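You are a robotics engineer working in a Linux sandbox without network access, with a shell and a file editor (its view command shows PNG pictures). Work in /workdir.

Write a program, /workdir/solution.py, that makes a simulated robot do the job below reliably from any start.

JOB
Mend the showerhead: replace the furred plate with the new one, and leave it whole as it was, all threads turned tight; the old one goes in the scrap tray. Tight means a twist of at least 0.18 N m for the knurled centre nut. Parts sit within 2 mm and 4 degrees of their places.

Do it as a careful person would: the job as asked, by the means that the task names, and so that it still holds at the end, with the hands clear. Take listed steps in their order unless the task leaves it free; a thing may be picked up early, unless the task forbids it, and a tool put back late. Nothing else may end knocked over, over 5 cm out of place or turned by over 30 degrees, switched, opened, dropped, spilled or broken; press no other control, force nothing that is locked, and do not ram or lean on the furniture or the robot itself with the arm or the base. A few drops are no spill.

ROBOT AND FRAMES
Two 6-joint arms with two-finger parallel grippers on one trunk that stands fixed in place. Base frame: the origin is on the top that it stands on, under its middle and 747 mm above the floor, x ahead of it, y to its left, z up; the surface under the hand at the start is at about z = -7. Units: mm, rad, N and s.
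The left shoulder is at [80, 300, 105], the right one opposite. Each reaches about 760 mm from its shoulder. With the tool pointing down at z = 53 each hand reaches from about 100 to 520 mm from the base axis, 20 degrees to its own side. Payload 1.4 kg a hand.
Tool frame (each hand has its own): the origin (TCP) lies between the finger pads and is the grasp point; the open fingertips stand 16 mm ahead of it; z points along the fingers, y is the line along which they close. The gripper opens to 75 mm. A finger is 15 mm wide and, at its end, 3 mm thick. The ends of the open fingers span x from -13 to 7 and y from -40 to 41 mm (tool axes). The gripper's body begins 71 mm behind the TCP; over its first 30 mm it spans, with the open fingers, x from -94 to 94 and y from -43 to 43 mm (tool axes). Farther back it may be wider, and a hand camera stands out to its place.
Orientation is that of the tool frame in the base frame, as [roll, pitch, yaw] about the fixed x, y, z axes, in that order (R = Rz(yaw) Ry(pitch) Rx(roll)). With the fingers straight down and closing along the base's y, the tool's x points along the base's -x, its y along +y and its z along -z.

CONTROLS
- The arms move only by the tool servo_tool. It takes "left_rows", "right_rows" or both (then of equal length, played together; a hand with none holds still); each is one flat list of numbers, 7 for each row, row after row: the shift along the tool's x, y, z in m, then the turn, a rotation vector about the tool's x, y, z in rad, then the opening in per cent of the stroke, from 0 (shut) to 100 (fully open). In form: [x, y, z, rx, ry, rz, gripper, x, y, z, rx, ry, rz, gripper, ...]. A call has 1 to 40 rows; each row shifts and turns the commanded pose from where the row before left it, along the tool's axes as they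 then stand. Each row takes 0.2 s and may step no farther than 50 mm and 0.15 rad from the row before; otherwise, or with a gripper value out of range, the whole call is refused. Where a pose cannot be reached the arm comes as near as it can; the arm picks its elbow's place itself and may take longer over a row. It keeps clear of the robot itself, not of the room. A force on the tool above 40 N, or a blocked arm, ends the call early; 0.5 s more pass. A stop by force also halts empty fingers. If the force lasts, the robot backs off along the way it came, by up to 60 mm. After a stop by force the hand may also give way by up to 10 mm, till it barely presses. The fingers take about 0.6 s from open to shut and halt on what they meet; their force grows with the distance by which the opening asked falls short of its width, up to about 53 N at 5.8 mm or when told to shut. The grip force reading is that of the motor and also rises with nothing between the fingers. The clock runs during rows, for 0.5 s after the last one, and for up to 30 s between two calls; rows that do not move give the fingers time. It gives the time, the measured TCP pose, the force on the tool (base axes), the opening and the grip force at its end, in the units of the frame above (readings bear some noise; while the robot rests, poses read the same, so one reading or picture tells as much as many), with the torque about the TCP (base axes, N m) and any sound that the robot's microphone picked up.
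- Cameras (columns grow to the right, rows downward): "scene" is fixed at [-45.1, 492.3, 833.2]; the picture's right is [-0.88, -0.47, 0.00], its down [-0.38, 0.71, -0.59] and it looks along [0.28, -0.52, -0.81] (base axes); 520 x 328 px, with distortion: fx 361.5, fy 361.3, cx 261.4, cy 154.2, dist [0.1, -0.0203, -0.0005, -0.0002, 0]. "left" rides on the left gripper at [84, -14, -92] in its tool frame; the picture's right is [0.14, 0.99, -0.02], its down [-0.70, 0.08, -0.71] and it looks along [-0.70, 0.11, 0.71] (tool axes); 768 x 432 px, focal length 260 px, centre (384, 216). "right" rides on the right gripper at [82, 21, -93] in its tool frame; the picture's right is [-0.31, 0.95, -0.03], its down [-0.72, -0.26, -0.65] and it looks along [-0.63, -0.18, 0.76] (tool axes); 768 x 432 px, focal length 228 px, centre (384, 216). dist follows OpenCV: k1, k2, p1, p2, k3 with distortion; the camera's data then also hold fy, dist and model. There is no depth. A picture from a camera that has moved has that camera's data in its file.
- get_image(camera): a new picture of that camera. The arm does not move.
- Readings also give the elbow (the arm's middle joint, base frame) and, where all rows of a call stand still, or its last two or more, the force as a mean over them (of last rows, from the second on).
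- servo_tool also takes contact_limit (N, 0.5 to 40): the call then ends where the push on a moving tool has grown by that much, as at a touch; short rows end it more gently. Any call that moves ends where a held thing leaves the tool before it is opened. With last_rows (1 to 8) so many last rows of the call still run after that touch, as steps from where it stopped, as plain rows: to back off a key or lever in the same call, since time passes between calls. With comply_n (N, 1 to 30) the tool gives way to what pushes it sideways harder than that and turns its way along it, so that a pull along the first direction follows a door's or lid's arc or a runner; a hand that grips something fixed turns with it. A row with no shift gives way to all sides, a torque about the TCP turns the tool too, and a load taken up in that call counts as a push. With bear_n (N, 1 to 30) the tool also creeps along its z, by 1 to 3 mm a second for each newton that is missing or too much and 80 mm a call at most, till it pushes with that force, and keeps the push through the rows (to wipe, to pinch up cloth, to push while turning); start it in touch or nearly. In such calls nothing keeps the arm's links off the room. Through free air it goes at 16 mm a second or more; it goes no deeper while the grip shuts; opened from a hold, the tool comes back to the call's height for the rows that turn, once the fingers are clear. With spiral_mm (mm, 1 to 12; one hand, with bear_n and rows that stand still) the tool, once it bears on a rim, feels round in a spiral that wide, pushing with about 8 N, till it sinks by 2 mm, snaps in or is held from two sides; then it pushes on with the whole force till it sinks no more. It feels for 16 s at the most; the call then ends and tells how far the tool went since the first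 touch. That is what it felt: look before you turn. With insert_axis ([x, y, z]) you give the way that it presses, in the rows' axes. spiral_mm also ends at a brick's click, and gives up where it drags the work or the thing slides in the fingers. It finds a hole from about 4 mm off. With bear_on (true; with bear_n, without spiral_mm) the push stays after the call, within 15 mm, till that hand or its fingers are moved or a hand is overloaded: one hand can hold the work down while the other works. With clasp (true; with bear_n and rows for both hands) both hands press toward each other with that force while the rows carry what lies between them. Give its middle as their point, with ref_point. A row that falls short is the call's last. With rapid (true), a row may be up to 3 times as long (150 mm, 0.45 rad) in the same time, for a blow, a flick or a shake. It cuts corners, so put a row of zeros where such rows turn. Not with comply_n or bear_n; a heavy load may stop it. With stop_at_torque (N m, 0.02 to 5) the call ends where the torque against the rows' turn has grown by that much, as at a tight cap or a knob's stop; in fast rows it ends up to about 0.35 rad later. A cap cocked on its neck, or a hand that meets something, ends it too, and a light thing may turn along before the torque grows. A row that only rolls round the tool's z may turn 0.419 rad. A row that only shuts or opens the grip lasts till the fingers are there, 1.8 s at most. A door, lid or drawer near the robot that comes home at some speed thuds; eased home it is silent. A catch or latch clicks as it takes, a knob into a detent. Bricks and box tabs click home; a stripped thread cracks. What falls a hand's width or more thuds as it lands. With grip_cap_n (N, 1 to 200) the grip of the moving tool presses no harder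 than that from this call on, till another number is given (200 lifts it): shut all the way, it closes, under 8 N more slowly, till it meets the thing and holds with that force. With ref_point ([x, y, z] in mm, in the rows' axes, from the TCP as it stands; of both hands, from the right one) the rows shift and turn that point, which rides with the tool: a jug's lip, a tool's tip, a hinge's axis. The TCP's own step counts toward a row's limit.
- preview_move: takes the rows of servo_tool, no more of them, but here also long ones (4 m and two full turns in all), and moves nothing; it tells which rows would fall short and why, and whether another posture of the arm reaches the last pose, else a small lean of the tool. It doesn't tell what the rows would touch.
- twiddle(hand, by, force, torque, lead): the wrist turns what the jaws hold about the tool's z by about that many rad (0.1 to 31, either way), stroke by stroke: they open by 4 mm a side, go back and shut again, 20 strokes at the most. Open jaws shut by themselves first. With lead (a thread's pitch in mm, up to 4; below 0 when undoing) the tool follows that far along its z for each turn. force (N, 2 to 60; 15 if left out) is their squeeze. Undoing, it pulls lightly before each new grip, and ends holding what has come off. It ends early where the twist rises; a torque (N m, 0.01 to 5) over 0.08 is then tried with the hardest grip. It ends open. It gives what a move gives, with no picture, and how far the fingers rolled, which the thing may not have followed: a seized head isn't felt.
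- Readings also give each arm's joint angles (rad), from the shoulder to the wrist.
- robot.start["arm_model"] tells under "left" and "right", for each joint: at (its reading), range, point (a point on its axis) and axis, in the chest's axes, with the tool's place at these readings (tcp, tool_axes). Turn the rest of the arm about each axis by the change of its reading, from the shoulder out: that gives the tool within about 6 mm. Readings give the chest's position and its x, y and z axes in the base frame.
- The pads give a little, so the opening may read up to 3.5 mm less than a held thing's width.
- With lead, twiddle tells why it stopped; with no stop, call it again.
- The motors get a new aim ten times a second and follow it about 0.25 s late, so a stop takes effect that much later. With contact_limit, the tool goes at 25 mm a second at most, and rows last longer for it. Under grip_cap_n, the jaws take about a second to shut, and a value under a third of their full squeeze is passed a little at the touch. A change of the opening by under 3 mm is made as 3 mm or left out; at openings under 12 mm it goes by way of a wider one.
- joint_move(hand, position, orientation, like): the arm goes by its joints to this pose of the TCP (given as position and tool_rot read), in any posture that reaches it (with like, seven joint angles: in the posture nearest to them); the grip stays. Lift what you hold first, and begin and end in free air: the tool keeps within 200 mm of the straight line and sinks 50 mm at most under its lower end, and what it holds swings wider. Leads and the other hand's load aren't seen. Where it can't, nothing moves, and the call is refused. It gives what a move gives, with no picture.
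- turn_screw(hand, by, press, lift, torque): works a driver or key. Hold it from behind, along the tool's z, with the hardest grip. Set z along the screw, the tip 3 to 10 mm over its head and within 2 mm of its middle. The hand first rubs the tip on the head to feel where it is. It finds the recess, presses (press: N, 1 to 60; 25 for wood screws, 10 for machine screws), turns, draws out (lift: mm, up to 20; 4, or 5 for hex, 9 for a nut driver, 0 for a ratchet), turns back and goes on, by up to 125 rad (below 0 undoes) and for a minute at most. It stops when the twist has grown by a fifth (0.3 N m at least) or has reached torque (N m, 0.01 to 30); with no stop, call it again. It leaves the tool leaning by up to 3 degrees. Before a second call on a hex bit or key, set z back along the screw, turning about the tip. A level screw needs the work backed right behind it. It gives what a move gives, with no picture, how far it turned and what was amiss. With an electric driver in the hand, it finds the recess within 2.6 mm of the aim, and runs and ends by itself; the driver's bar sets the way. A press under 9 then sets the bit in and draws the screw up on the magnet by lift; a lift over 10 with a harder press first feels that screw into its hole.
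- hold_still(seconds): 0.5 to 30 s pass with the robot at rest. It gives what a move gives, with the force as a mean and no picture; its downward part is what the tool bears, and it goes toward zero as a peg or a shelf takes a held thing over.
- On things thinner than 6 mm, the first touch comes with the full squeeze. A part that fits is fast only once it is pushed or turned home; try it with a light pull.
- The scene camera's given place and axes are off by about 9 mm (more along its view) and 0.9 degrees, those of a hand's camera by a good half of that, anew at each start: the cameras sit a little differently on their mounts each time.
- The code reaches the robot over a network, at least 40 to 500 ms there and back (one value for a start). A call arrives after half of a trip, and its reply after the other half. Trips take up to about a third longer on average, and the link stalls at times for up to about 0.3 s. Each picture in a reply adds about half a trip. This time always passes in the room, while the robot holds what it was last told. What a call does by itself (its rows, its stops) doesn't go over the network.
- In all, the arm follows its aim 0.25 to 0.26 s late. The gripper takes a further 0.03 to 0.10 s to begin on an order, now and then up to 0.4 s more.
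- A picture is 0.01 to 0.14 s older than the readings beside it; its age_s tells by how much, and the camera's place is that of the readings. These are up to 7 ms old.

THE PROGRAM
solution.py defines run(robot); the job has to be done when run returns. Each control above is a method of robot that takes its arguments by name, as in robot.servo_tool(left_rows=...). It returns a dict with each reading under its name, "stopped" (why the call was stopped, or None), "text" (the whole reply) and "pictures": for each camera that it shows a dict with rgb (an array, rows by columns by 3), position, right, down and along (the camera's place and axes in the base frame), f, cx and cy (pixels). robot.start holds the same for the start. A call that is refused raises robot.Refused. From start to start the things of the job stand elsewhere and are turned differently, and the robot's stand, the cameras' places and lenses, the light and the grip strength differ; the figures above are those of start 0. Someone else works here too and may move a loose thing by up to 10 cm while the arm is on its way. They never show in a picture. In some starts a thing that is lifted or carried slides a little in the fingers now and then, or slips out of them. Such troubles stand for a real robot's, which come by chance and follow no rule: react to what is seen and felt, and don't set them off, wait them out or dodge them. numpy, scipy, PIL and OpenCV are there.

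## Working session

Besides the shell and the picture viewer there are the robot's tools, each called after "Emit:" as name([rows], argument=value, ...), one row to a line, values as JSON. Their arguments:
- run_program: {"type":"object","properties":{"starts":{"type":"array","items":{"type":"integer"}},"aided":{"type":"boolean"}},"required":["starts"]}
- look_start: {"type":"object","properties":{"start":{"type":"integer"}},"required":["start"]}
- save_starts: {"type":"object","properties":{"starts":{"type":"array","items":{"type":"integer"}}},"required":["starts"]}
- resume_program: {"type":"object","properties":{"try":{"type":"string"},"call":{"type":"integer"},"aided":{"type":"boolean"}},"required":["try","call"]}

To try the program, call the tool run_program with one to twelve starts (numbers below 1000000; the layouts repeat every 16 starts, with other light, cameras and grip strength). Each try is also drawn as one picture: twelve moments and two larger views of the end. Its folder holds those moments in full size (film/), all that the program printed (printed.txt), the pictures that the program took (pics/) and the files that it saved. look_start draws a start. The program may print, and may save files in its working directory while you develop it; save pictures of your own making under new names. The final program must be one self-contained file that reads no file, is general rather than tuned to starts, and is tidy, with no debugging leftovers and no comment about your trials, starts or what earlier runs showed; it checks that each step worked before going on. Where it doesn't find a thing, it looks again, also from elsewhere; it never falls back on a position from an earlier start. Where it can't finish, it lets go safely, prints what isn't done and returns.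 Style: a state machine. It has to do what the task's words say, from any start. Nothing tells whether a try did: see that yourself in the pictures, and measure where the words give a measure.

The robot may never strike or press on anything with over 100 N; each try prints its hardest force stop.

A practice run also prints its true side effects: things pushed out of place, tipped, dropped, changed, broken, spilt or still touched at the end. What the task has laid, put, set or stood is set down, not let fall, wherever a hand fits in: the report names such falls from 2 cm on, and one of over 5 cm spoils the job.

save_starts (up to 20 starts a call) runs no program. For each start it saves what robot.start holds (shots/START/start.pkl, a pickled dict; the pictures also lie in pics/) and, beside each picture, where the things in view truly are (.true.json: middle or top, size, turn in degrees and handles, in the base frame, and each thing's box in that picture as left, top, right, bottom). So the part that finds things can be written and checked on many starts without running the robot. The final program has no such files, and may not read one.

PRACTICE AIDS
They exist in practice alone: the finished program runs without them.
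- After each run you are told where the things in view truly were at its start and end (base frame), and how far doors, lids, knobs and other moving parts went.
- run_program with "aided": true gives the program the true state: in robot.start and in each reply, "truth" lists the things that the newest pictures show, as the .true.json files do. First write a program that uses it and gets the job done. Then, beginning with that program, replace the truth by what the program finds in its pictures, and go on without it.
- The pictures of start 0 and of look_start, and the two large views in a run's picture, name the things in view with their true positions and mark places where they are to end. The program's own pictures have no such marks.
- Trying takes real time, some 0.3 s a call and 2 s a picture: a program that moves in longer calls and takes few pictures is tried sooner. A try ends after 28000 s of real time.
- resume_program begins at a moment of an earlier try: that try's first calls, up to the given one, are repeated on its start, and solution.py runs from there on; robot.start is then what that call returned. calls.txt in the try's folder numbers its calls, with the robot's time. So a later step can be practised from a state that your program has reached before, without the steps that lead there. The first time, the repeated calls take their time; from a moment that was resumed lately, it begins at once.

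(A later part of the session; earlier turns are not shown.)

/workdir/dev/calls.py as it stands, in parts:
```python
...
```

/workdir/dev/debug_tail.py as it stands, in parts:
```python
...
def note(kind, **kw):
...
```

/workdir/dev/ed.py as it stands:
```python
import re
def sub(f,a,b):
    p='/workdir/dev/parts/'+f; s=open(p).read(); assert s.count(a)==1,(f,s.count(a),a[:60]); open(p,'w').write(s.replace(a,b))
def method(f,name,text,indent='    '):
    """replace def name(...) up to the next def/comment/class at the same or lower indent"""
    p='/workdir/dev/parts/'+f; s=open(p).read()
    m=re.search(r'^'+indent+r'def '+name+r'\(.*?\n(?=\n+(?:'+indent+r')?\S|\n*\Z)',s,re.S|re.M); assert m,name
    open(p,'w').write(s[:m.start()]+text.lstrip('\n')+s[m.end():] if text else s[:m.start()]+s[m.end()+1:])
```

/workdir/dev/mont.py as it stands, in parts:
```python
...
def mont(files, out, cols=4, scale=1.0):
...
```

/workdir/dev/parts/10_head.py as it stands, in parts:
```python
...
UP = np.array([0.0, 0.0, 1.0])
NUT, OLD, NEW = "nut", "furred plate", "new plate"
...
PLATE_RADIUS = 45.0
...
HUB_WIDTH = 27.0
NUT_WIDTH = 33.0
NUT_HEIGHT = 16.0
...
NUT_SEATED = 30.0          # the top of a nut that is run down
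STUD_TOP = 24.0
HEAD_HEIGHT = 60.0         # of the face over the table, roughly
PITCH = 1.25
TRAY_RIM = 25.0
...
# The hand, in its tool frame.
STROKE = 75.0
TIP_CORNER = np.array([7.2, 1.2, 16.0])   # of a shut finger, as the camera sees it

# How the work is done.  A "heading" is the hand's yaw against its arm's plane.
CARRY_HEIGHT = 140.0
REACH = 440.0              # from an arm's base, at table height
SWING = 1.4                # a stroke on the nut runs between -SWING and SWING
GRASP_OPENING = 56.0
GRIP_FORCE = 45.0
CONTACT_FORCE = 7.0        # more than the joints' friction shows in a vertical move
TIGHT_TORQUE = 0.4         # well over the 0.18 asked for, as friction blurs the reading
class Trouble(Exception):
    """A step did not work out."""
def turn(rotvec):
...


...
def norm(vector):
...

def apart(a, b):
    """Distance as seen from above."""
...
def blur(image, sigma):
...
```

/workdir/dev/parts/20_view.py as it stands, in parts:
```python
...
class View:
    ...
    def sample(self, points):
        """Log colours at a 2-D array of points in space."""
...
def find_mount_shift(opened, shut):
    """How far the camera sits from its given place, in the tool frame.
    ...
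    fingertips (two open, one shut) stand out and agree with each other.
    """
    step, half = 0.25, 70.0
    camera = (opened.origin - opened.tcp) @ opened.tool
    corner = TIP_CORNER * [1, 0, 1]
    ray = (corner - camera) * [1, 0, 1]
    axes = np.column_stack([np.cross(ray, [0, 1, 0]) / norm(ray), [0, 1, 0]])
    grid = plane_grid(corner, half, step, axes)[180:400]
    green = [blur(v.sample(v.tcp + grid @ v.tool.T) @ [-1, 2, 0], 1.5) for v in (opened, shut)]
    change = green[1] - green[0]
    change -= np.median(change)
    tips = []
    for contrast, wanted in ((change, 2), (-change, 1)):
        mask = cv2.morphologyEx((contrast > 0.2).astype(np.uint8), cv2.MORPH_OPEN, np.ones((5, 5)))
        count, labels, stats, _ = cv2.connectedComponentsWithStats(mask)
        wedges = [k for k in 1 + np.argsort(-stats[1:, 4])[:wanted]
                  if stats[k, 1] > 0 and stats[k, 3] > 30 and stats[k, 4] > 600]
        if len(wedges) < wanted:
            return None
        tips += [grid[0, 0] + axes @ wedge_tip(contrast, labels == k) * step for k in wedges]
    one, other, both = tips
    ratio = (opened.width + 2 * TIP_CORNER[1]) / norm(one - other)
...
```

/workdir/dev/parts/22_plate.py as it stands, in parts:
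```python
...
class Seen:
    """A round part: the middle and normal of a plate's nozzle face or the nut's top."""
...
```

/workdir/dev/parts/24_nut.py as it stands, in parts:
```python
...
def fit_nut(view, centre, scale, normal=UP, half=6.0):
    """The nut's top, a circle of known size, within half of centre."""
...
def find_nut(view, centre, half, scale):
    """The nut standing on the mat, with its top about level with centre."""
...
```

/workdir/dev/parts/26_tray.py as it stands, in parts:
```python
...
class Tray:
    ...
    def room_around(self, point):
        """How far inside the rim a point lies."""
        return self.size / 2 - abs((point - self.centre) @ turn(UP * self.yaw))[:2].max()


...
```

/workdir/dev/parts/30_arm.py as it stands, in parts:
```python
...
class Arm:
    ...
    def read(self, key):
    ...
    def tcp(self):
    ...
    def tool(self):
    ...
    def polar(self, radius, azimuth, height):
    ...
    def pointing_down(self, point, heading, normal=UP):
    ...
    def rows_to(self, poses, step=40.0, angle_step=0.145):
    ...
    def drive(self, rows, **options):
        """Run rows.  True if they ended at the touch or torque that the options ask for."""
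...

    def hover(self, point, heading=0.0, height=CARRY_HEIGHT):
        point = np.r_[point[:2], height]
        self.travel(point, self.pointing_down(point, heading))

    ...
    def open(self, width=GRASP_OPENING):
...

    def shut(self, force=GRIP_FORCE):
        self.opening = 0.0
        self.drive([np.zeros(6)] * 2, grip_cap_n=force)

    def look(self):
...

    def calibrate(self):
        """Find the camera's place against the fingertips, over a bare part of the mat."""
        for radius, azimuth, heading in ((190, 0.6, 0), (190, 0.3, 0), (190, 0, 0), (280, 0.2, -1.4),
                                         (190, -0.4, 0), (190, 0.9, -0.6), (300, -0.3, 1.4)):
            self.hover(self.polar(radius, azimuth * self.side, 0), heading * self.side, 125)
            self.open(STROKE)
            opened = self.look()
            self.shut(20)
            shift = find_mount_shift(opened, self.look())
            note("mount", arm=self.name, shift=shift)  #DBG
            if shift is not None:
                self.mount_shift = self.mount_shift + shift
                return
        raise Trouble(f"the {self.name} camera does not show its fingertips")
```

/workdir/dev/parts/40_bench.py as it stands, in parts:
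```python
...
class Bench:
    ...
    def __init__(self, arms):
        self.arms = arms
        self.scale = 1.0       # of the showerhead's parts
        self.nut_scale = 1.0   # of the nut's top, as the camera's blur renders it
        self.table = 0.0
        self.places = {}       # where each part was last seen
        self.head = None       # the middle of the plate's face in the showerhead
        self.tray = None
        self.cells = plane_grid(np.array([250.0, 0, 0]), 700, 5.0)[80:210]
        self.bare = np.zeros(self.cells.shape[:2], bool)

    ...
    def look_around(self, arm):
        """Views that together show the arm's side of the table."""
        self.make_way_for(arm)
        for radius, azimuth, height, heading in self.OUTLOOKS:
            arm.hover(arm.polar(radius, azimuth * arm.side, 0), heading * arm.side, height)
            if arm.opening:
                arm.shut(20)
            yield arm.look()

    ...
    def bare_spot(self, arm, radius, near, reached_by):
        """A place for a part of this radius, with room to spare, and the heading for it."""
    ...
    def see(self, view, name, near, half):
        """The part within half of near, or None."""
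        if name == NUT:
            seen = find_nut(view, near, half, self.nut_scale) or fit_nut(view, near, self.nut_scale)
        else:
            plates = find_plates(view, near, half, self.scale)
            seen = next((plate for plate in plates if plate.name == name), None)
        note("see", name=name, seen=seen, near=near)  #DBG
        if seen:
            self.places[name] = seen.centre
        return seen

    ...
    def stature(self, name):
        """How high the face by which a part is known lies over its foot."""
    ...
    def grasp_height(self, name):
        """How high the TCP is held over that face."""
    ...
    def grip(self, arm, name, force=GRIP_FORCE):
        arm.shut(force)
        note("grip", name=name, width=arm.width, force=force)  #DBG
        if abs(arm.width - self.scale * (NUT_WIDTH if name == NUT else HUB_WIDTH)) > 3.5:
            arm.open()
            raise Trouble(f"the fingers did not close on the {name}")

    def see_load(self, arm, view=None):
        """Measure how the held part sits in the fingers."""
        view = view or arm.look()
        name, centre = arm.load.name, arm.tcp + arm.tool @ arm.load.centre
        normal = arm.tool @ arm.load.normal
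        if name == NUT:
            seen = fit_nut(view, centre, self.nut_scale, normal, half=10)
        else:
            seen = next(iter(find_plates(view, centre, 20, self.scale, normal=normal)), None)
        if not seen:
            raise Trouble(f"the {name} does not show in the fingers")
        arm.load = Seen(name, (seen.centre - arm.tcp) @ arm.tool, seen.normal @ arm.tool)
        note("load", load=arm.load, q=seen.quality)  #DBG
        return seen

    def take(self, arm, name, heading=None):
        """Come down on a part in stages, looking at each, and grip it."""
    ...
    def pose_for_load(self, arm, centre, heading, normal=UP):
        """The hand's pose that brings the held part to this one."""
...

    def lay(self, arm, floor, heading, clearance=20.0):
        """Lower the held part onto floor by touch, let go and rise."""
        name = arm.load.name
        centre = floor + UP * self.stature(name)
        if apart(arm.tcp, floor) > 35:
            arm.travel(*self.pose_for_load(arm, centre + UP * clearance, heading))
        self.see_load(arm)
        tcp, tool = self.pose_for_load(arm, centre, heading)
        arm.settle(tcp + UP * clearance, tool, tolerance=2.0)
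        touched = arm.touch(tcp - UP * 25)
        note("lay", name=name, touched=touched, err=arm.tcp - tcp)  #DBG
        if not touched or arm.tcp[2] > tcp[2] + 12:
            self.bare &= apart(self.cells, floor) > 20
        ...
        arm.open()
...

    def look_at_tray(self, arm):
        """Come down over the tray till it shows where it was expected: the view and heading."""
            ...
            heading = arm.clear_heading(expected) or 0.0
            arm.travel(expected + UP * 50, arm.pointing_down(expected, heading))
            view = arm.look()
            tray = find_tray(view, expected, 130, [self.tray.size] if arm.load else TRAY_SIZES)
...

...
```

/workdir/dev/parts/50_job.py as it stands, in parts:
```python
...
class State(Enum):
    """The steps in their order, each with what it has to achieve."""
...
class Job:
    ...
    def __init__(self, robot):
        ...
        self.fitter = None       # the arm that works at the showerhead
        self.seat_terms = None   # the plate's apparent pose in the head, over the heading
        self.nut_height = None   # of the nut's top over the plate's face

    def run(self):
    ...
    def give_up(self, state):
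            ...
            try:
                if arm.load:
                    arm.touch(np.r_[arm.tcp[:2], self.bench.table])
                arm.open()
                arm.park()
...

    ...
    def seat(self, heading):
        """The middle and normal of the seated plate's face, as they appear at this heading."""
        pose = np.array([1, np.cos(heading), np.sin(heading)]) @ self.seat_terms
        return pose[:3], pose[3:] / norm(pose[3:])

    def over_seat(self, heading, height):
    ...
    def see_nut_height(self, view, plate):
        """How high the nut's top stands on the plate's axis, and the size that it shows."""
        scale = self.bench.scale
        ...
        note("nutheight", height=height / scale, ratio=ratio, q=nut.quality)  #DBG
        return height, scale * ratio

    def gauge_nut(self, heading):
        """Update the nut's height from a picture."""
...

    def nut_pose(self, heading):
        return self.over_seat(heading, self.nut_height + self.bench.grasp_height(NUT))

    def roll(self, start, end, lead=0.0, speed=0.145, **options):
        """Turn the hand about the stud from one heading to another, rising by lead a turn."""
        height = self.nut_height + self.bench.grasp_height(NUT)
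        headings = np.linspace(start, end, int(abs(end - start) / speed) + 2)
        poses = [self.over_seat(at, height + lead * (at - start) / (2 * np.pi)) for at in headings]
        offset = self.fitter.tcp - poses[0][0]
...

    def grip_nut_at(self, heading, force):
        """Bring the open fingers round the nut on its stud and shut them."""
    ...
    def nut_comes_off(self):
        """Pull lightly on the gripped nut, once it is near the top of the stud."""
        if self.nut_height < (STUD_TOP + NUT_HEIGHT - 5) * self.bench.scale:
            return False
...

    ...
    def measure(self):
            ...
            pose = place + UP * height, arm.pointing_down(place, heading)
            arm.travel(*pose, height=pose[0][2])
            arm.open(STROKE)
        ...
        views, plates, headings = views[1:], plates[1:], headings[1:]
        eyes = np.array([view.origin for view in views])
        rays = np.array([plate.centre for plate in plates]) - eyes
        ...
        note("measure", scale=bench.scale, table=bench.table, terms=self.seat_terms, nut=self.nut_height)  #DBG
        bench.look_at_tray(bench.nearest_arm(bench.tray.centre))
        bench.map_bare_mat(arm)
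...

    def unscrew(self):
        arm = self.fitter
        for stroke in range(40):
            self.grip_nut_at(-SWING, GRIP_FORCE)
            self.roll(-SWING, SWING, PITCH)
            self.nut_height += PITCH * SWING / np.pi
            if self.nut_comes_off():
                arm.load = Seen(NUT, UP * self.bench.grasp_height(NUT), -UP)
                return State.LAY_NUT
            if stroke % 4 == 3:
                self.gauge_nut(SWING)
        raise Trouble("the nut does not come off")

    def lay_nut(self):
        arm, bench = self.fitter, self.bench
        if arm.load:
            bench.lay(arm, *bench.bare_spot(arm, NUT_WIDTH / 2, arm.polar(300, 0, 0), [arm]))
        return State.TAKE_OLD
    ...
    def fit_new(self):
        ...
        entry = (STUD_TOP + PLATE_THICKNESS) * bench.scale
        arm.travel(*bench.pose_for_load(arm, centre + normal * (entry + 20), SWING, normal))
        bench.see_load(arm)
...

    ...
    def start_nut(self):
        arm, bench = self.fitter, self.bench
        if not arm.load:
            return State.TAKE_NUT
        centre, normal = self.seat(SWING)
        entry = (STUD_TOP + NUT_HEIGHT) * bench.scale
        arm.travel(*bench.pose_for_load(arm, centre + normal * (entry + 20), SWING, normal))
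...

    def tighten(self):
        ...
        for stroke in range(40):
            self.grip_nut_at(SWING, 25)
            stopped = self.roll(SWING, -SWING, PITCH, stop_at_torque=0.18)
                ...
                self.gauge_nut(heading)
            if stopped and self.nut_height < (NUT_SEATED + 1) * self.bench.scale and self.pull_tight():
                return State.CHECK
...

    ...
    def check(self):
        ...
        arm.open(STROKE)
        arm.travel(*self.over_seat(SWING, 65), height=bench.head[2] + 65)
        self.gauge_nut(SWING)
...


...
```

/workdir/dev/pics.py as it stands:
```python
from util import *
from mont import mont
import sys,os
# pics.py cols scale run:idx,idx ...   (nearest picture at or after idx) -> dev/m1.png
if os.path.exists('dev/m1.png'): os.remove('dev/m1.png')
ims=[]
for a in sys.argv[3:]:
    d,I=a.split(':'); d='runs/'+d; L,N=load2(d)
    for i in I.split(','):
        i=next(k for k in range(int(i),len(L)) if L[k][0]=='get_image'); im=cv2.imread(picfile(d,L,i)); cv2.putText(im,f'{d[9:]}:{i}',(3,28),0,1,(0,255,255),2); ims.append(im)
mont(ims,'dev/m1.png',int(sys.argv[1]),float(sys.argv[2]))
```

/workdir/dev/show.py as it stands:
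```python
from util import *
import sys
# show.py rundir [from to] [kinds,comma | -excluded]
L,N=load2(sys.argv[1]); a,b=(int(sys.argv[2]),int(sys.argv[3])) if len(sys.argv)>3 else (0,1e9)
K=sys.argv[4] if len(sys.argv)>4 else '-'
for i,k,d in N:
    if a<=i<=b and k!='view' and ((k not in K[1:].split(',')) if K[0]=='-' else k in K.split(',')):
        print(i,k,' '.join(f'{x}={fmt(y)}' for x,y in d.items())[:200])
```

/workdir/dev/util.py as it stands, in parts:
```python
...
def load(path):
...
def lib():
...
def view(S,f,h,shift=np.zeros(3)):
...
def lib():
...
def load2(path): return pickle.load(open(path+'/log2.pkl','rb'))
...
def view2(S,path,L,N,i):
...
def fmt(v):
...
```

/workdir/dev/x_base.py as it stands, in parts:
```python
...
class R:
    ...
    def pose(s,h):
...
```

```bash
cd /workdir; python dev/calls.py runs/014_start9 191 198 knu; python dev/calls.py runs/014_start2 331 344 knu;  python dev/calls.py runs/014_start2 378 388 knu; python dev/show.py runs/014_start2 310 390 load,nutheight | cut -c1-90; python dev/pics.py 3 0.55 014_start9:197,203,235 014_start2:323,335 014_start10:14,15,19,24
```

```text
191 servo l n1 d[-0.0 -0.1 -4.0] rz0.00  p[301.1 78.2 98.6] F[1.0 -0.7 -1.1] Tz-0.07 w34.8 q4=1.23 T[298, 79, 90] y164 t1 
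192 servo l n1 d[-0.0 -0.1 -4.0] rz0.00  p[300.7 78.3 100.2] F[0.5 -0.1 -2.5] Tz-0.02 w34.8 q4=1.24 T[298, 79, 92] y164 t1 
193 servo l n1 d[-0.0 -0.0 -4.0] rz0.00  p[299.2 80.3 104.0] F[0.3 -0.7 -2.2] Tz-0.01 w34.8 q4=1.26 T[296, 81, 95] y164 t0 
194 servo l n1 d[-0.0 -0.0 -4.0] rz0.00  p[299.2 79.9 109.1] F[0.3 -0.2 -3.3] Tz-0.02 w34.8 q4=1.28 T[296, 81, 100] y164 t0 
195 previ l n5 d[-180.9 114.4 106.8] rz0.65  T[296, 81, 101] y164 t0 every row is in reach:
196 servo l n18 d[-128.2 184.7 78.1] rz0.65  p[363.2 297.1 40.4] F[-1.1 2.2 1.4] Tz-0.08 w11.3 q4=1.00 T[461, 358, 10] y-79 t92 in row 18 (left hand): the held thing left the tool; the comma
197 servo l n18 d[117.0 -188.0 -87.6] rz-0.66  p[301.8 80.0 134.7] F[0.2 -0.1 2.1] Tz-0.01 w0.0 q4=1.37 T[398, 664, 10] y102 t90 
198 servo l n1 d[0.00 0.00 0.00] rz0.00  p[301.1 80.3 131.0] F[1.8 -0.5 0.9] Tz-0.02 w56.3 q4=1.36 T[398, 664, 10] y102 t90 
331 get_i l T[261, 149, 86] y-120 t2 
332 servo l n1 d[-0.6 -0.5 2.5] rz0.00  p[259.7 145.4 99.7] F[0.00 -0.30 0.90] Tz-0.04 w30.2 q4=1.20 T[262, 149, 85] y-120 t2 
333 servo l n1 d[0.4 0.5 2.3] rz-0.01  p[259.9 144.9 98.2] F[0.80 0.10 0.20] Tz0.0 w30.2 q4=1.20 T[263, 149, 84] y-120 t2 
334 servo l n1 d[0.20 0.98 0.81] rz-0.00  p[259.6 145.9 97.6] F[0.3 -1.1 1.8] Tz0.05 w30.2 q4=1.20 T[262, 149, 83] y-120 t2 
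335 servo l n1 d[0.4 -0.0 4.0] rz-0.00  p[259.3 145.9 95.5] F[0.3 -0.7 2.5] Tz0.02 w30.2 q4=1.19 T[262, 149, 81] y-120 t2 
336 servo l n1 d[0.3 -0.1 4.0] rz-0.00  p[259.2 145.6 95.4] F[3.0 -0.5 6.0] Tz0.01 w30.2 q4=1.19 T[262, 149, 81] y-120 t2 
337 servo l n1 d[0.1 -0.0 4.0] rz-0.00  p[258.8 145.2 95.1] F[0.5 0.8 11.0] Tz-0.05 w30.2 q4=1.18 T[261, 149, 81] y-120 t2 
338 servo l n1 d[-0.1 -0.1 -5.0] rz0.00  p[258.8 145.4 95.3] F[0.7 0.4 5.5] Tz-0.04 w30.2 q4=1.19 T[261, 149, 81] y-120 t2 
339 get_i l T[261, 149, 81] y-120 t2 
340 servo l n20 d[-6.3 2.8 -1.5] rz2.79 bear_n=4 p[264.6 148.9 97.0] F[-1.9 1.4 4.5] Tz0.09 w30.2 q4=1.21 T[260, 151, 81] y81 t1 
341 servo l n1 d[0.1 0.0 -4.0] rz0.00  p[264.7 149.2 97.2] F[-0.5 -0.5 2.3] Tz0.05 w30.2 q4=1.21 T[260, 151, 81] y81 t1 
342 servo l n1 d[0.1 0.0 -4.0] rz0.00  p[263.7 148.4 97.5] F[-1.6 2.7 -1.8] Tz0.02 w30.2 q4=1.21 T[259, 150, 81] y81 t1 
343 servo l n1 d[0.1 -0.0 -4.0] rz0.00  p[263.6 146.7 100.6] F[-1.4 1.0 -1.4] Tz0.0 w30.2 q4=1.22 T[259, 149, 84] y81 t2 
344 servo l n1 d[0.1 -0.0 -4.0] rz0.00  p[262.8 147.4 103.8] F[-0.9 0.6 -2.0] Tz0.03 w30.2 q4=1.24 T[258, 149, 87] y81 t2 
378 servo l n1 d[-0.2 -0.0 4.0] rz0.00  p[258.3 144.7 95.5] F[2.5 -1.1 4.2] Tz0.03 w30.2 q4=1.19 T[261, 149, 81] y-120 t2 
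379 servo l n1 d[-0.0 0.1 4.0] rz-0.00  p[258.3 144.7 95.4] F[1.6 -1.3 5.6] Tz0.03 w30.2 q4=1.19 T[261, 149, 81] y-120 t2 
380 servo l n1 d[-0.0 0.1 4.0] rz-0.00  p[258.3 144.6 95.1] F[0.0 2.1 7.1] Tz-0.04 w30.2 q4=1.19 T[261, 148, 81] y-120 t2 
381 servo l n1 d[-0.1 -0.0 -5.0] rz0.00  p[258.2 144.6 95.3] F[0.9 0.1 5.1] Tz-0.01 w30.2 q4=1.19 T[261, 148, 81] y-120 t2 
382 get_i l T[261, 148, 81] y-120 t2 
383 servo l n20 d[-6.3 2.8 -1.5] rz2.79 bear_n=4 p[264.5 145.1 93.5] F[1.9 -1.7 7.3] Tz0.1 w30.2 q4=1.19 T[260, 147, 78] y81 t0 
384 servo l n1 d[0.1 0.0 -4.0] rz0.00  p[264.3 145.1 93.7] F[0.4 0.0 3.6] Tz0.08 w30.2 q4=1.19 T[260, 147, 78] y81 t0 
385 servo l n1 d[0.1 0.0 -4.0] rz0.00  p[264.3 145.4 93.7] F[-2.2 1.7 -0.7] Tz0.06 w30.2 q4=1.19 T[260, 147, 78] y81 t0 
386 servo l n1 d[0.1 0.0 -4.0] rz0.00  p[263.8 145.8 94.0] F[-0.9 1.8 -3.7] Tz0.04 w30.2 q4=1.20 T[260, 147, 78] y81 t0 
387 servo l n1 d[0.1 0.0 -4.0] rz0.00  p[263.5 146.0 94.1] F[-2.5 3.5 -7.2] Tz0.11 w30.2 q4=1.20 T[260, 147, 78] y81 t0 
388 servo l n1 d[-0.1 0.0 5.0] rz0.00  p[264.2 145.8 93.9] F[-0.6 1.3 -2.1] Tz0.08 w30.2 q4=1.19 T[260, 147, 78] y81 t0 
321 load load={nut [-0.9 -0.5 1.6] [0.00 -0.00 -1.00] 1} q=0.679
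323 load load={nut [0.1 -0.6 6.5] [-0.00 0.00 -1.00] 1} q=0.78
327 load load={nut [0.2 -0.4 6.6] [-0.00 -0.00 -1.00] 1} q=0.777
331 load load={nut [0.1 -0.4 6.2] [-0.00 -0.00 -1.00] 1} q=0.772
339 nutheight height=41.5 ratio=0.992 q=0.741
346 load load={nut [-0.3 -0.2 6.6] [0.00 -0.00 -1.00] 1} q=0.751
350 load load={nut [-0.3 -0.7 6.1] [0.00 -0.00 -1.00] 1} q=0.762
353 load load={nut [-0.2 -0.5 6.5] [-0.00 0.00 -1.00] 1} q=0.754
360 nutheight height=41.2 ratio=1 q=0.748
368 load load={nut [-0.1 -0.5 6.3] [-0.00 0.00 -1.00] 1} q=0.762
371 load load={nut [-0.2 -0.7 6.4] [0.00 0.00 -1.00] 1} q=0.752
375 load load={nut [-0.1 -0.9 6.7] [-0.00 0.00 -1.00] 1} q=0.786
382 nutheight height=40.6 ratio=0.999 q=0.761
389 nutheight height=35.3 ratio=1 q=0.622
```

View /workdir/dev/m1.png

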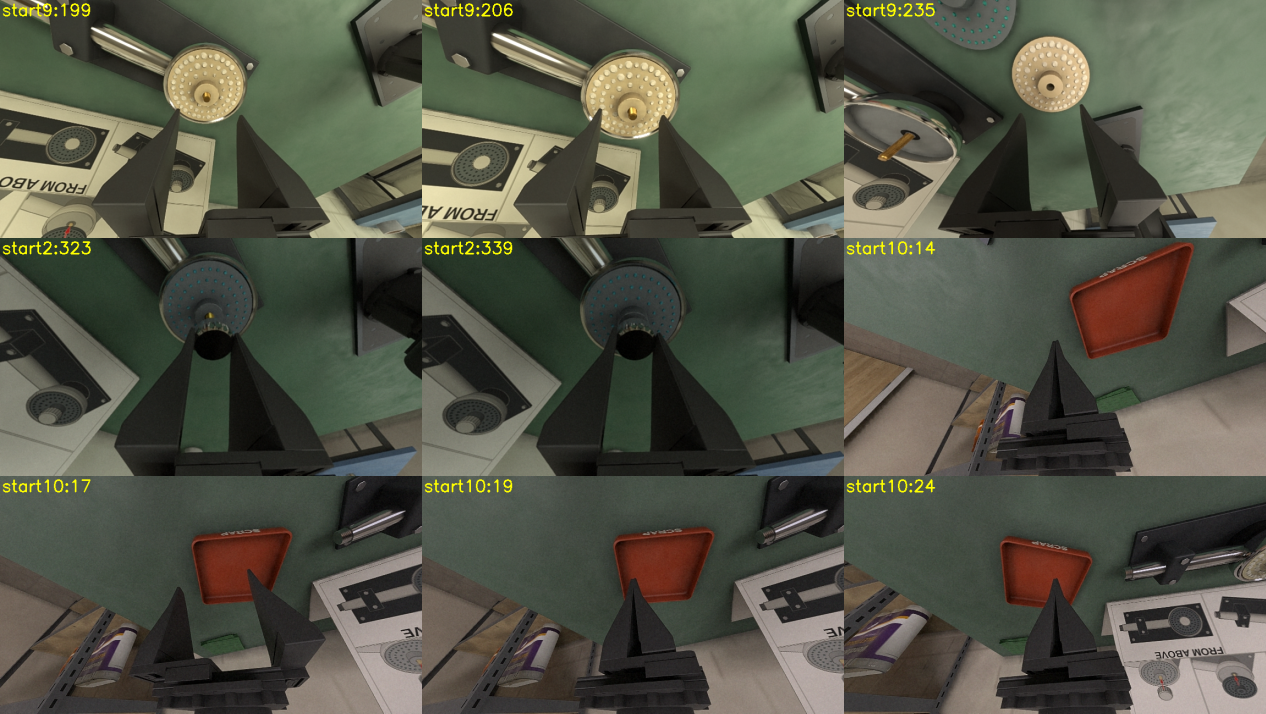

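```bash
cd /workdir; python - <<'E'
import sys; sys.path.insert(0,'dev')
from util import *
L,N=load2('runs/014_start9'); last=None
print(L[196][2]['text'][-600:] if 0 else {k:v for k,v in L[196][2].items() if not k.startswith(('left_','right_','chest','text','truth'))}, L[195][2].get('time'),L[194][2]['time'])
print((np.array(L[196][1]['left_rows']).reshape(-1,7)[:,:3]*1000).round().T)
for i,e in enumerate(L[195:],195):
    for t in e[2].get('truth') or []:
        if t['name'].startswith('knu') and t['centre']!=last: last=t['centre']; print(i,e[2].get('time'),t)
E
```

```text
{'stopped': 'stopped in row 18 (left hand): the held thing left the tool; the commanded pose is now the measured one', 'time': 420.3, "left joints allow a turn about the tool's z of": [2.094, -2.094], 'stopped in row 18 (left hand)': 'the held thing left the tool; the commanded pose is now the measured one', 'pictures': {}} None 415.5
[[ -0.   0. -15. -14. -14. -13. -12. -11. -10. -10.  -9.  -8.  -7.  -6.   0.   0.   0.   0.]
 [ -0.   0.  12.  12.  13.  14.  15.  15.  16.  16.  17.  17.  18.  18.   0.   0.   0.   0.]
 [-31.   0.   0.   0.   0.  -0.  -0.  -0.  -0.  -0.  -0.  -0.  -0.  -0.   0.  37.  37.  37.]]
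195 None {'name': 'knurled centre nut', 'centre': [296.0, 81.0, 101.0], 'size': [36.0, 36.0, 17.0], 'yaw': 164.0, 'tilt': 0, 'foot_top_z': [92.0, 109.0]}
196 420.3 {'name': 'knurled centre nut', 'centre': [461.0, 358.0, 10.0], 'size': [36.0, 36.0, 17.0], 'yaw': -79.0, 'tilt': 92, 'foot_top_z': [-14.0, 34.0]}
197 424.7 {'name': 'knurled centre nut', 'centre': [398.0, 664.0, 10.0], 'size': [36.0, 36.0, 17.0], 'yaw': 102.0, 'tilt': 90, 'foot_top_z': [-15.0, 35.0]}
```

```bash
cd /workdir
cd dev; python - <<'E'
from ed import *
sub('20_view.py','''    green = [blur(v.sample(v.tcp + grid @ v.tool.T) @ [-1, 2, 0], 1.5) for v in (opened, shut)]
    change = green[1] - green[0]
''','''    light = [blur(v.sample(v.tcp + grid @ v.tool.T), 1.5).max(-1) for v in (opened, shut)]
    change = light[1] - light[0]
''')
sub('20_view.py','contrast > 0.2)','contrast > 0.15)')
E
cd ..; cat > dev/a13.py <<'E'
from util import *
from mont import mont
import glob,sys
S=lib(); ims=[]
for d in sorted(glob.glob('runs/01[34]*')):
    L,N=load2(d); V=[i for i,k,x in N if k=='view']; o=[]
    for i,k,x in [n for n in N if n[1]=='mount'][:9]:
        a,b=view2(S,d,L,N,V[V.index(i)-1]),view2(S,d,L,N,i)
        sh=S.find_mount_shift(a,b); o.append(x['arm'][0]+fmt(sh)+('' if x['shift'] is None else '/'+fmt(x['shift'])))
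        if sh is None: ims.append(np.clip(128+200*(b.log.max(-1)-a.log.max(-1)),0,255).astype(np.uint8)[130:330,230:540,None].repeat(3,2))
    print(d[5:],*o)
if ims: mont(ims,'dev/m1.png',4,1)
E
python dev/a13.py
```

```text
013_start0 l[0.1 -1.1 -1.7]/[0.4 -1.1 -1.6] r[2.3 7.0 -0.9]/[2.3 7.0 -0.8]
013_start12 l[-2.5 3.2 0.5] l[-0.8 2.0 -2.0] lNone lNone lNone lNone/[-1.2 2.1 -1.6] r[4.1 -6.4 3.3]/[4.1 -6.4 3.2]
013_start4 l[-0.6 7.0 13.4]/[-0.6 7.0 13.5] r[-0.7 -1.8 2.6] r[-0.7 -1.8 2.7]/[-0.6 -1.8 2.8]
014_start1 l[4.7 4.1 6.4]/[4.7 4.1 6.5] r[-6.1 4.4 8.1]/[-6.0 4.4 8.2]
014_start10 l[-2.3 5.8 1.9]/[-2.3 5.9 1.9] r[5.3 5.0 1.3] r[5.0 4.7 1.9] r[5.7 4.8 1.4] r[5.6 5.1 1.9] rNone rNone r[5.6 5.5 1.6] l[0.15 -0.21 -0.00]/[0.03 -0.23 0.18]
014_start2 l[-9.2 -5.3 10.6]/[-9.0 -5.4 10.2] r[12.2 6.9 -5.4]/[12.2 6.9 -5.3]
014_start3 l[2.8 -1.0 0.9]/[2.9 -1.0 1.1] r[-1.2 0.4 0.5]/[-1.3 0.4 0.6]
014_start5 l[-5.2 6.0 10.1]/[-5.0 6.0 10.3] r[-1.8 5.8 5.6]/[-1.7 5.8 5.4]
014_start6 l[-6.4 -5.1 1.7]/[-6.2 -5.1 1.5] r[1.3 -3.9 10.3]/[1.3 -3.8 10.4]
014_start7 l[-10.0 -1.1 4.8]/[-10.0 -1.1 4.9] r[-2.3 2.2 7.2] r[-2.2 1.9 6.9] r[-2.4 2.1 7.1] r[-2.5 2.2 7.1] r[-2.4 1.8 7.0] r[-2.4 2.1 6.9]/[-2.4 2.0 7.0]
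014_start9 l[-6.2 1.8 6.0]/[-6.1 1.7 6.1] r[-7.4 -4.6 13.6] r[-7.3 -4.6 13.7] r[-7.2 -4.9 13.8] r[-7.0 -4.5 14.1] rNone r[-7.1 -4.4 13.7]/[-7.0 -4.5 13.7]
```

View /workdir/dev/m1.png

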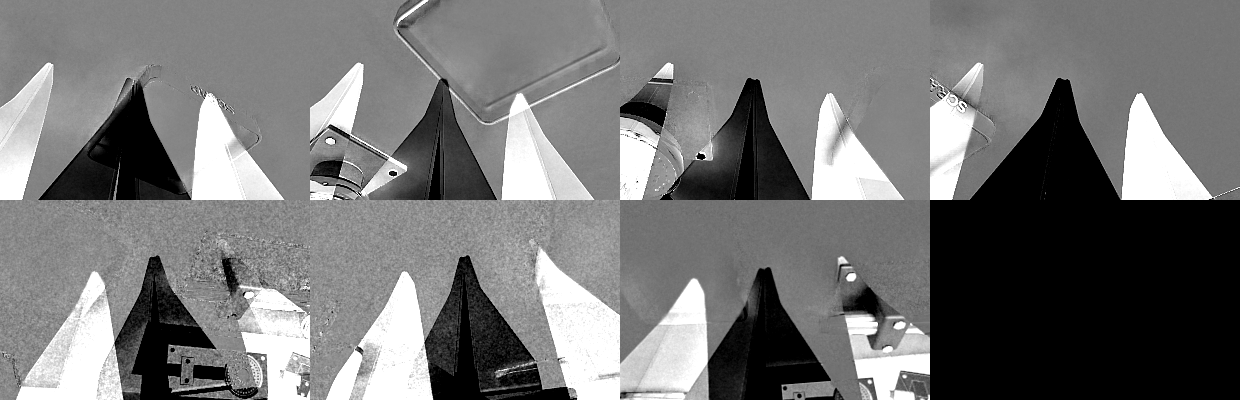

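```bash
cd /workdir/dev; python - <<'E'
from ed import *
H,A,B,J='10_head.py','30_arm.py','40_bench.py','50_job.py'
sub(H,"NUT_WIDTH = 33.0","NUT_WIDTH = 33.6")
sub(H,"STUD_TOP = 24.0\nHEAD_HEIGHT = 60.0 ","NUT_STARTED = 38.0         # the top of a nut that rests on the thread's first turn\nSTUD_TOP = 25.0\nHEAD_HEIGHT = 62.0 ")
sub(H,"STROKE = 75.0\n","STROKE = 75.0\nPAD_GIVE = 1.05\n")
sub(H,"GRIP_FORCE = 45.0\n","LIGHT_GRIP, FIRM_GRIP = 22.0, 45.0\n")
method(A,'travel','''
    def travel(self, tcp, tool, height=lambda point: TRAVEL_HEIGHT):
        """Go across at the height that each point of the way needs, then straight to the pose."""
        start, level = self.tcp, min(self.tcp[2], tcp[2])
        first, last = self.heading(start, self.tool), self.heading(tcp, tool)
        nearest = min(apart(start, self.base), apart(tcp, self.base), 200)
        step = 15 if self.load else 35
        way = []
        for share in np.linspace(0, 1, int(max(apart(start, tcp) / step, abs(last - first) / 0.1)) + 2):
            point = start + share * (tcp - start)
            point = self.polar(max(apart(point, self.base), nearest), self.azimuth(point), 0)
            point[2] = max(height(point), level)
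            normal = -(1 - share) * self.tool[:, 2] - share * tool[:, 2]
            way.append((point, self.pointing_down(point, first + share * (last - first), normal)))
        poses = [way[0]]
        for (here, frame), (there, next_frame) in zip(way, way[1:]):
            if there[2] > here[2]:
                poses.append((np.r_[here[:2], there[2]], frame))
            elif there[2] < here[2]:
                poses.append((np.r_[there[:2], here[2]], next_frame))
            poses.append((there, next_frame))
        self.drive(self.rows_to([*poses, (tcp, tool)], 1.2 * step))
''')
sub(H,"CARRY_HEIGHT = 140.0","TRAVEL_HEIGHT = 140.0")
sub(A,"def hover(self, point, heading=0.0, height=CARRY_HEIGHT):","def hover(self, point, heading=0.0, height=TRAVEL_HEIGHT):")
sub(A,"def shut(self, force=GRIP_FORCE):","def shut(self, force=LIGHT_GRIP):")
method(A,'calibrate','''
    def calibrate(self):
        """Find the camera's place against the fingertips; two backgrounds have to agree."""
        shifts = []
        for radius, azimuth, heading in ((190, 0.6, 0), (190, 0.3, 0), (190, 0, 0), (190, -0.4, 0),
                                         (220, -0.8, -0.8), (250, -0.2, 1.4), (250, 0.3, 1.4),
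                                         (250, 0.7, -1.2), (190, 0.9, -0.4)):
            self.hover(self.polar(radius, azimuth * self.side, 0), heading * self.side, 130)
            self.open(STROKE)
            opened = self.look()
            self.shut()
            shift = find_mount_shift(opened, self.look())
            note("mount", arm=self.name, shift=shift)  #DBG
            if shift is not None:
                shifts.append(shift)
                agreeing = [other for other in shifts if norm(other - shift) < 1.0]
                if len(agreeing) > 1:
                    self.mount_shift = self.mount_shift + np.mean(agreeing, axis=0)
                    return
        raise Trouble(f"the {self.name} camera does not show its fingertips")
''')
sub(B,"arm.shut(20)","arm.shut()")
sub(B,"force=GRIP_FORCE","force=LIGHT_GRIP")
sub(B,"        self.nut_scale = 1.0   # of the nut's top, as the camera's blur renders it\n","        self.nut_bloom = 1.0   # how much larger the camera renders the nut's top\n")
sub(B,"seen = find_nut(view, near, half, self.nut_scale) or fit_nut(view, near, self.nut_scale)","size = self.scale * self.nut_bloom\n            seen = find_nut(view, near, half, size) or fit_nut(view, near, size)")
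sub(B,"fit_nut(view, centre, self.nut_scale,","fit_nut(view, centre, self.scale * self.nut_bloom,")
sub(B,"        if abs(arm.width - self.scale","        if abs(arm.width + PAD_GIVE - self.scale")
sub(B,'''    def lay(self, arm,''','''    def carry(self, arm, tcp, tool):
        """Travel low, where a part has not far to fall, but high over the showerhead."""
        tall = ~self.bare & (apart(self.cells, self.head) < 330) & (self.tray.room_around(self.cells) < -15)
        for place in self.places.values():
            tall &= apart(self.cells, place) > PLATE_RADIUS + 15
        tall = self.cells[tall | (apart(self.cells, self.head) < 65)]
        reach = 25 + (35 if arm.load.name == NUT else PLATE_RADIUS * self.scale)
        hang = max(arm.load.centre[2] + self.stature(arm.load.name), TIP_CORNER[2])

        def height(point):
            if apart(point, self.head) < reach:
                return hang + self.head[2] + STUD_TOP * self.scale + 20
            if apart(point, tall).min() < reach:
                return hang + self.head[2] + 25
            return hang + self.table + TRAY_RIM + 15

        arm.travel(tcp, tool, height)

    def lay(self, arm,''')
sub('26_tray.py',"abs((point - self.centre) @ turn(UP * self.yaw))[:2].max()","abs((point - self.centre) @ turn(UP * self.yaw))[..., :2].max(-1)")
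sub(B,"            arm.travel(*self.pose_for_load(arm, centre + UP * clearance, heading))","            self.carry(arm, *self.pose_for_load(arm, centre + UP * clearance, heading))")
sub(B,"            arm.travel(expected + UP * 50, arm.pointing_down(expected, heading))\n","""            pose = expected + UP * 45, arm.pointing_down(expected, heading)
            if arm.load:
                self.carry(arm, *pose)
            else:
                arm.travel(*pose)
""")
# job: seat and nut height at unit scale
sub(J,'''        self.seat_terms = None   # the plate's apparent pose in the head, over the heading
        self.nut_height = None   # of the nut's top over the plate's face
''','''        self.seat_terms = None   # how the seated plate appears, over the heading
        self.nut_height = None   # of the nut's top over the plate's face, at scale 1
''')
sub(J,'''        pose = np.array([1, np.cos(heading), np.sin(heading)]) @ self.seat_terms
        return pose[:3], pose[3:] / norm(pose[3:])
''','''        eye, ray, normal = ([1, np.cos(heading), np.sin(heading)] @ self.seat_terms).reshape(3, 3)
        return eye + ray * self.bench.scale, normal / norm(normal)

    def set_scale(self, scale):
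        bench = self.bench
        bench.scale = scale
        bench.head = bench.places[OLD] = self.seat(SWING)[0]
        bench.table = bench.head[2] - HEAD_HEIGHT * scale
        bench.places[NEW][2] = bench.table + bench.stature(NEW)
''')
sub(J,'''        return height, scale * ratio
''','''        return height / scale, ratio
''')
sub(J,"and the size that it shows","and how enlarged it shows")
method(J,'nut_pose','''
    def nut_pose(self, heading, rise=0.0):
        bench = self.bench
        return self.over_seat(heading, self.nut_height * bench.scale + bench.grasp_height(NUT) + rise)
''')
sub(J,'''        height = self.nut_height + self.bench.grasp_height(NUT)
''','')
sub(J,"self.over_seat(at, height + lead * (at - start) / (2 * np.pi))","self.nut_pose(at, lead * (at - start) / (2 * np.pi))")
sub(J,"if self.nut_height < (STUD_TOP + NUT_HEIGHT - 5) * self.bench.scale:","if self.nut_height < NUT_STARTED - 3:")
s=open('parts/'+J).read(); a=s.index("        eyes = np.array([view.origin"); b=s.index("        bench.look_at_tray(bench.nearest_arm")
sub(J,s[a:b],'''        self.nut_height, bench.nut_bloom = np.median(list(map(self.see_nut_height, views, plates)), axis=0)
        eyes = np.array([view.origin for view in views])
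        rays = ([plate.centre for plate in plates] - eyes) / bench.scale
        terms = np.column_stack([np.ones(3), np.cos(headings), np.sin(headings)])
        self.seat_terms = np.linalg.solve(terms, np.hstack([eyes, rays, [p.normal for p in plates]]))
        spread = rays - rays.mean(0)
        self.set_scale(-np.sum(spread * eyes) / np.sum(spread ** 2))
        note("measure", scale=bench.scale, table=bench.table)  #DBG
''')
sub(J,"arm.travel(*pose, height=pose[0][2])","arm.travel(*pose, height=lambda point: place[2] + 65)")
sub(J,"arm.travel(*self.over_seat(SWING, 65), height=bench.head[2] + 65)","arm.travel(*self.over_seat(SWING, 65))")
method(J,'unscrew','''
    def unscrew(self):
        arm, bench, widths = self.fitter, self.bench, []
        for stroke in range(40):
            self.grip_nut_at(-SWING, FIRM_GRIP if stroke < 2 else LIGHT_GRIP)
            widths.append(arm.width + PAD_GIVE)
            self.set_scale(np.mean(widths) / NUT_WIDTH)
            self.roll(-SWING, SWING, PITCH)
            self.nut_height += PITCH * SWING / np.pi
            if self.nut_comes_off():
                arm.load, bench.places[NUT] = Seen(NUT, UP * bench.grasp_height(NUT), -UP), arm.tcp
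                note("measure", scale=bench.scale, table=bench.table)  #DBG
                return State.LAY_NUT
            if stroke % 4 == 3:
                self.gauge_nut(SWING)
        raise Trouble("the nut does not come off")
''')
sub(J,'''        if arm.load:
            bench.lay(arm, *bench.bare_spot(arm, NUT_WIDTH / 2, arm.polar(300, 0, 0), [arm]))
''','''        if not arm.load:
            bench.take(arm, NUT)
        bench.lay(arm, *bench.bare_spot(arm, NUT_WIDTH / 2, (bench.head + arm.polar(250, 0, 0)) / 2, [arm]))
''')
s=open('parts/'+J).read(); open('parts/'+J,'w').write(s.replace("arm.travel(*bench.pose_for_load(","bench.carry(arm, *bench.pose_for_load(").replace("GRIP_FORCE","FIRM_GRIP").replace("self.grip_nut_at(SWING, 25)","self.grip_nut_at(SWING, LIGHT_GRIP)").replace("(NUT_SEATED + 1) * self.bench.scale","NUT_SEATED + 1"))
sub(J,'''        self.gauge_nut(SWING)
        self.roll(SWING, -SWING, bear_n=4)
''','''        self.gauge_nut(SWING)
        if self.nut_height > NUT_STARTED + 1.5:
            arm.drive([np.zeros(6)] * 10, bear_n=5, spiral_mm=4)
            self.gauge_nut(SWING)
            note("spiral", err=arm.tcp - home)  #DBG
        self.roll(SWING, -SWING, bear_n=4)
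''')
E
cd ..; dev/build.sh
```

```text
1238 solution.py
```

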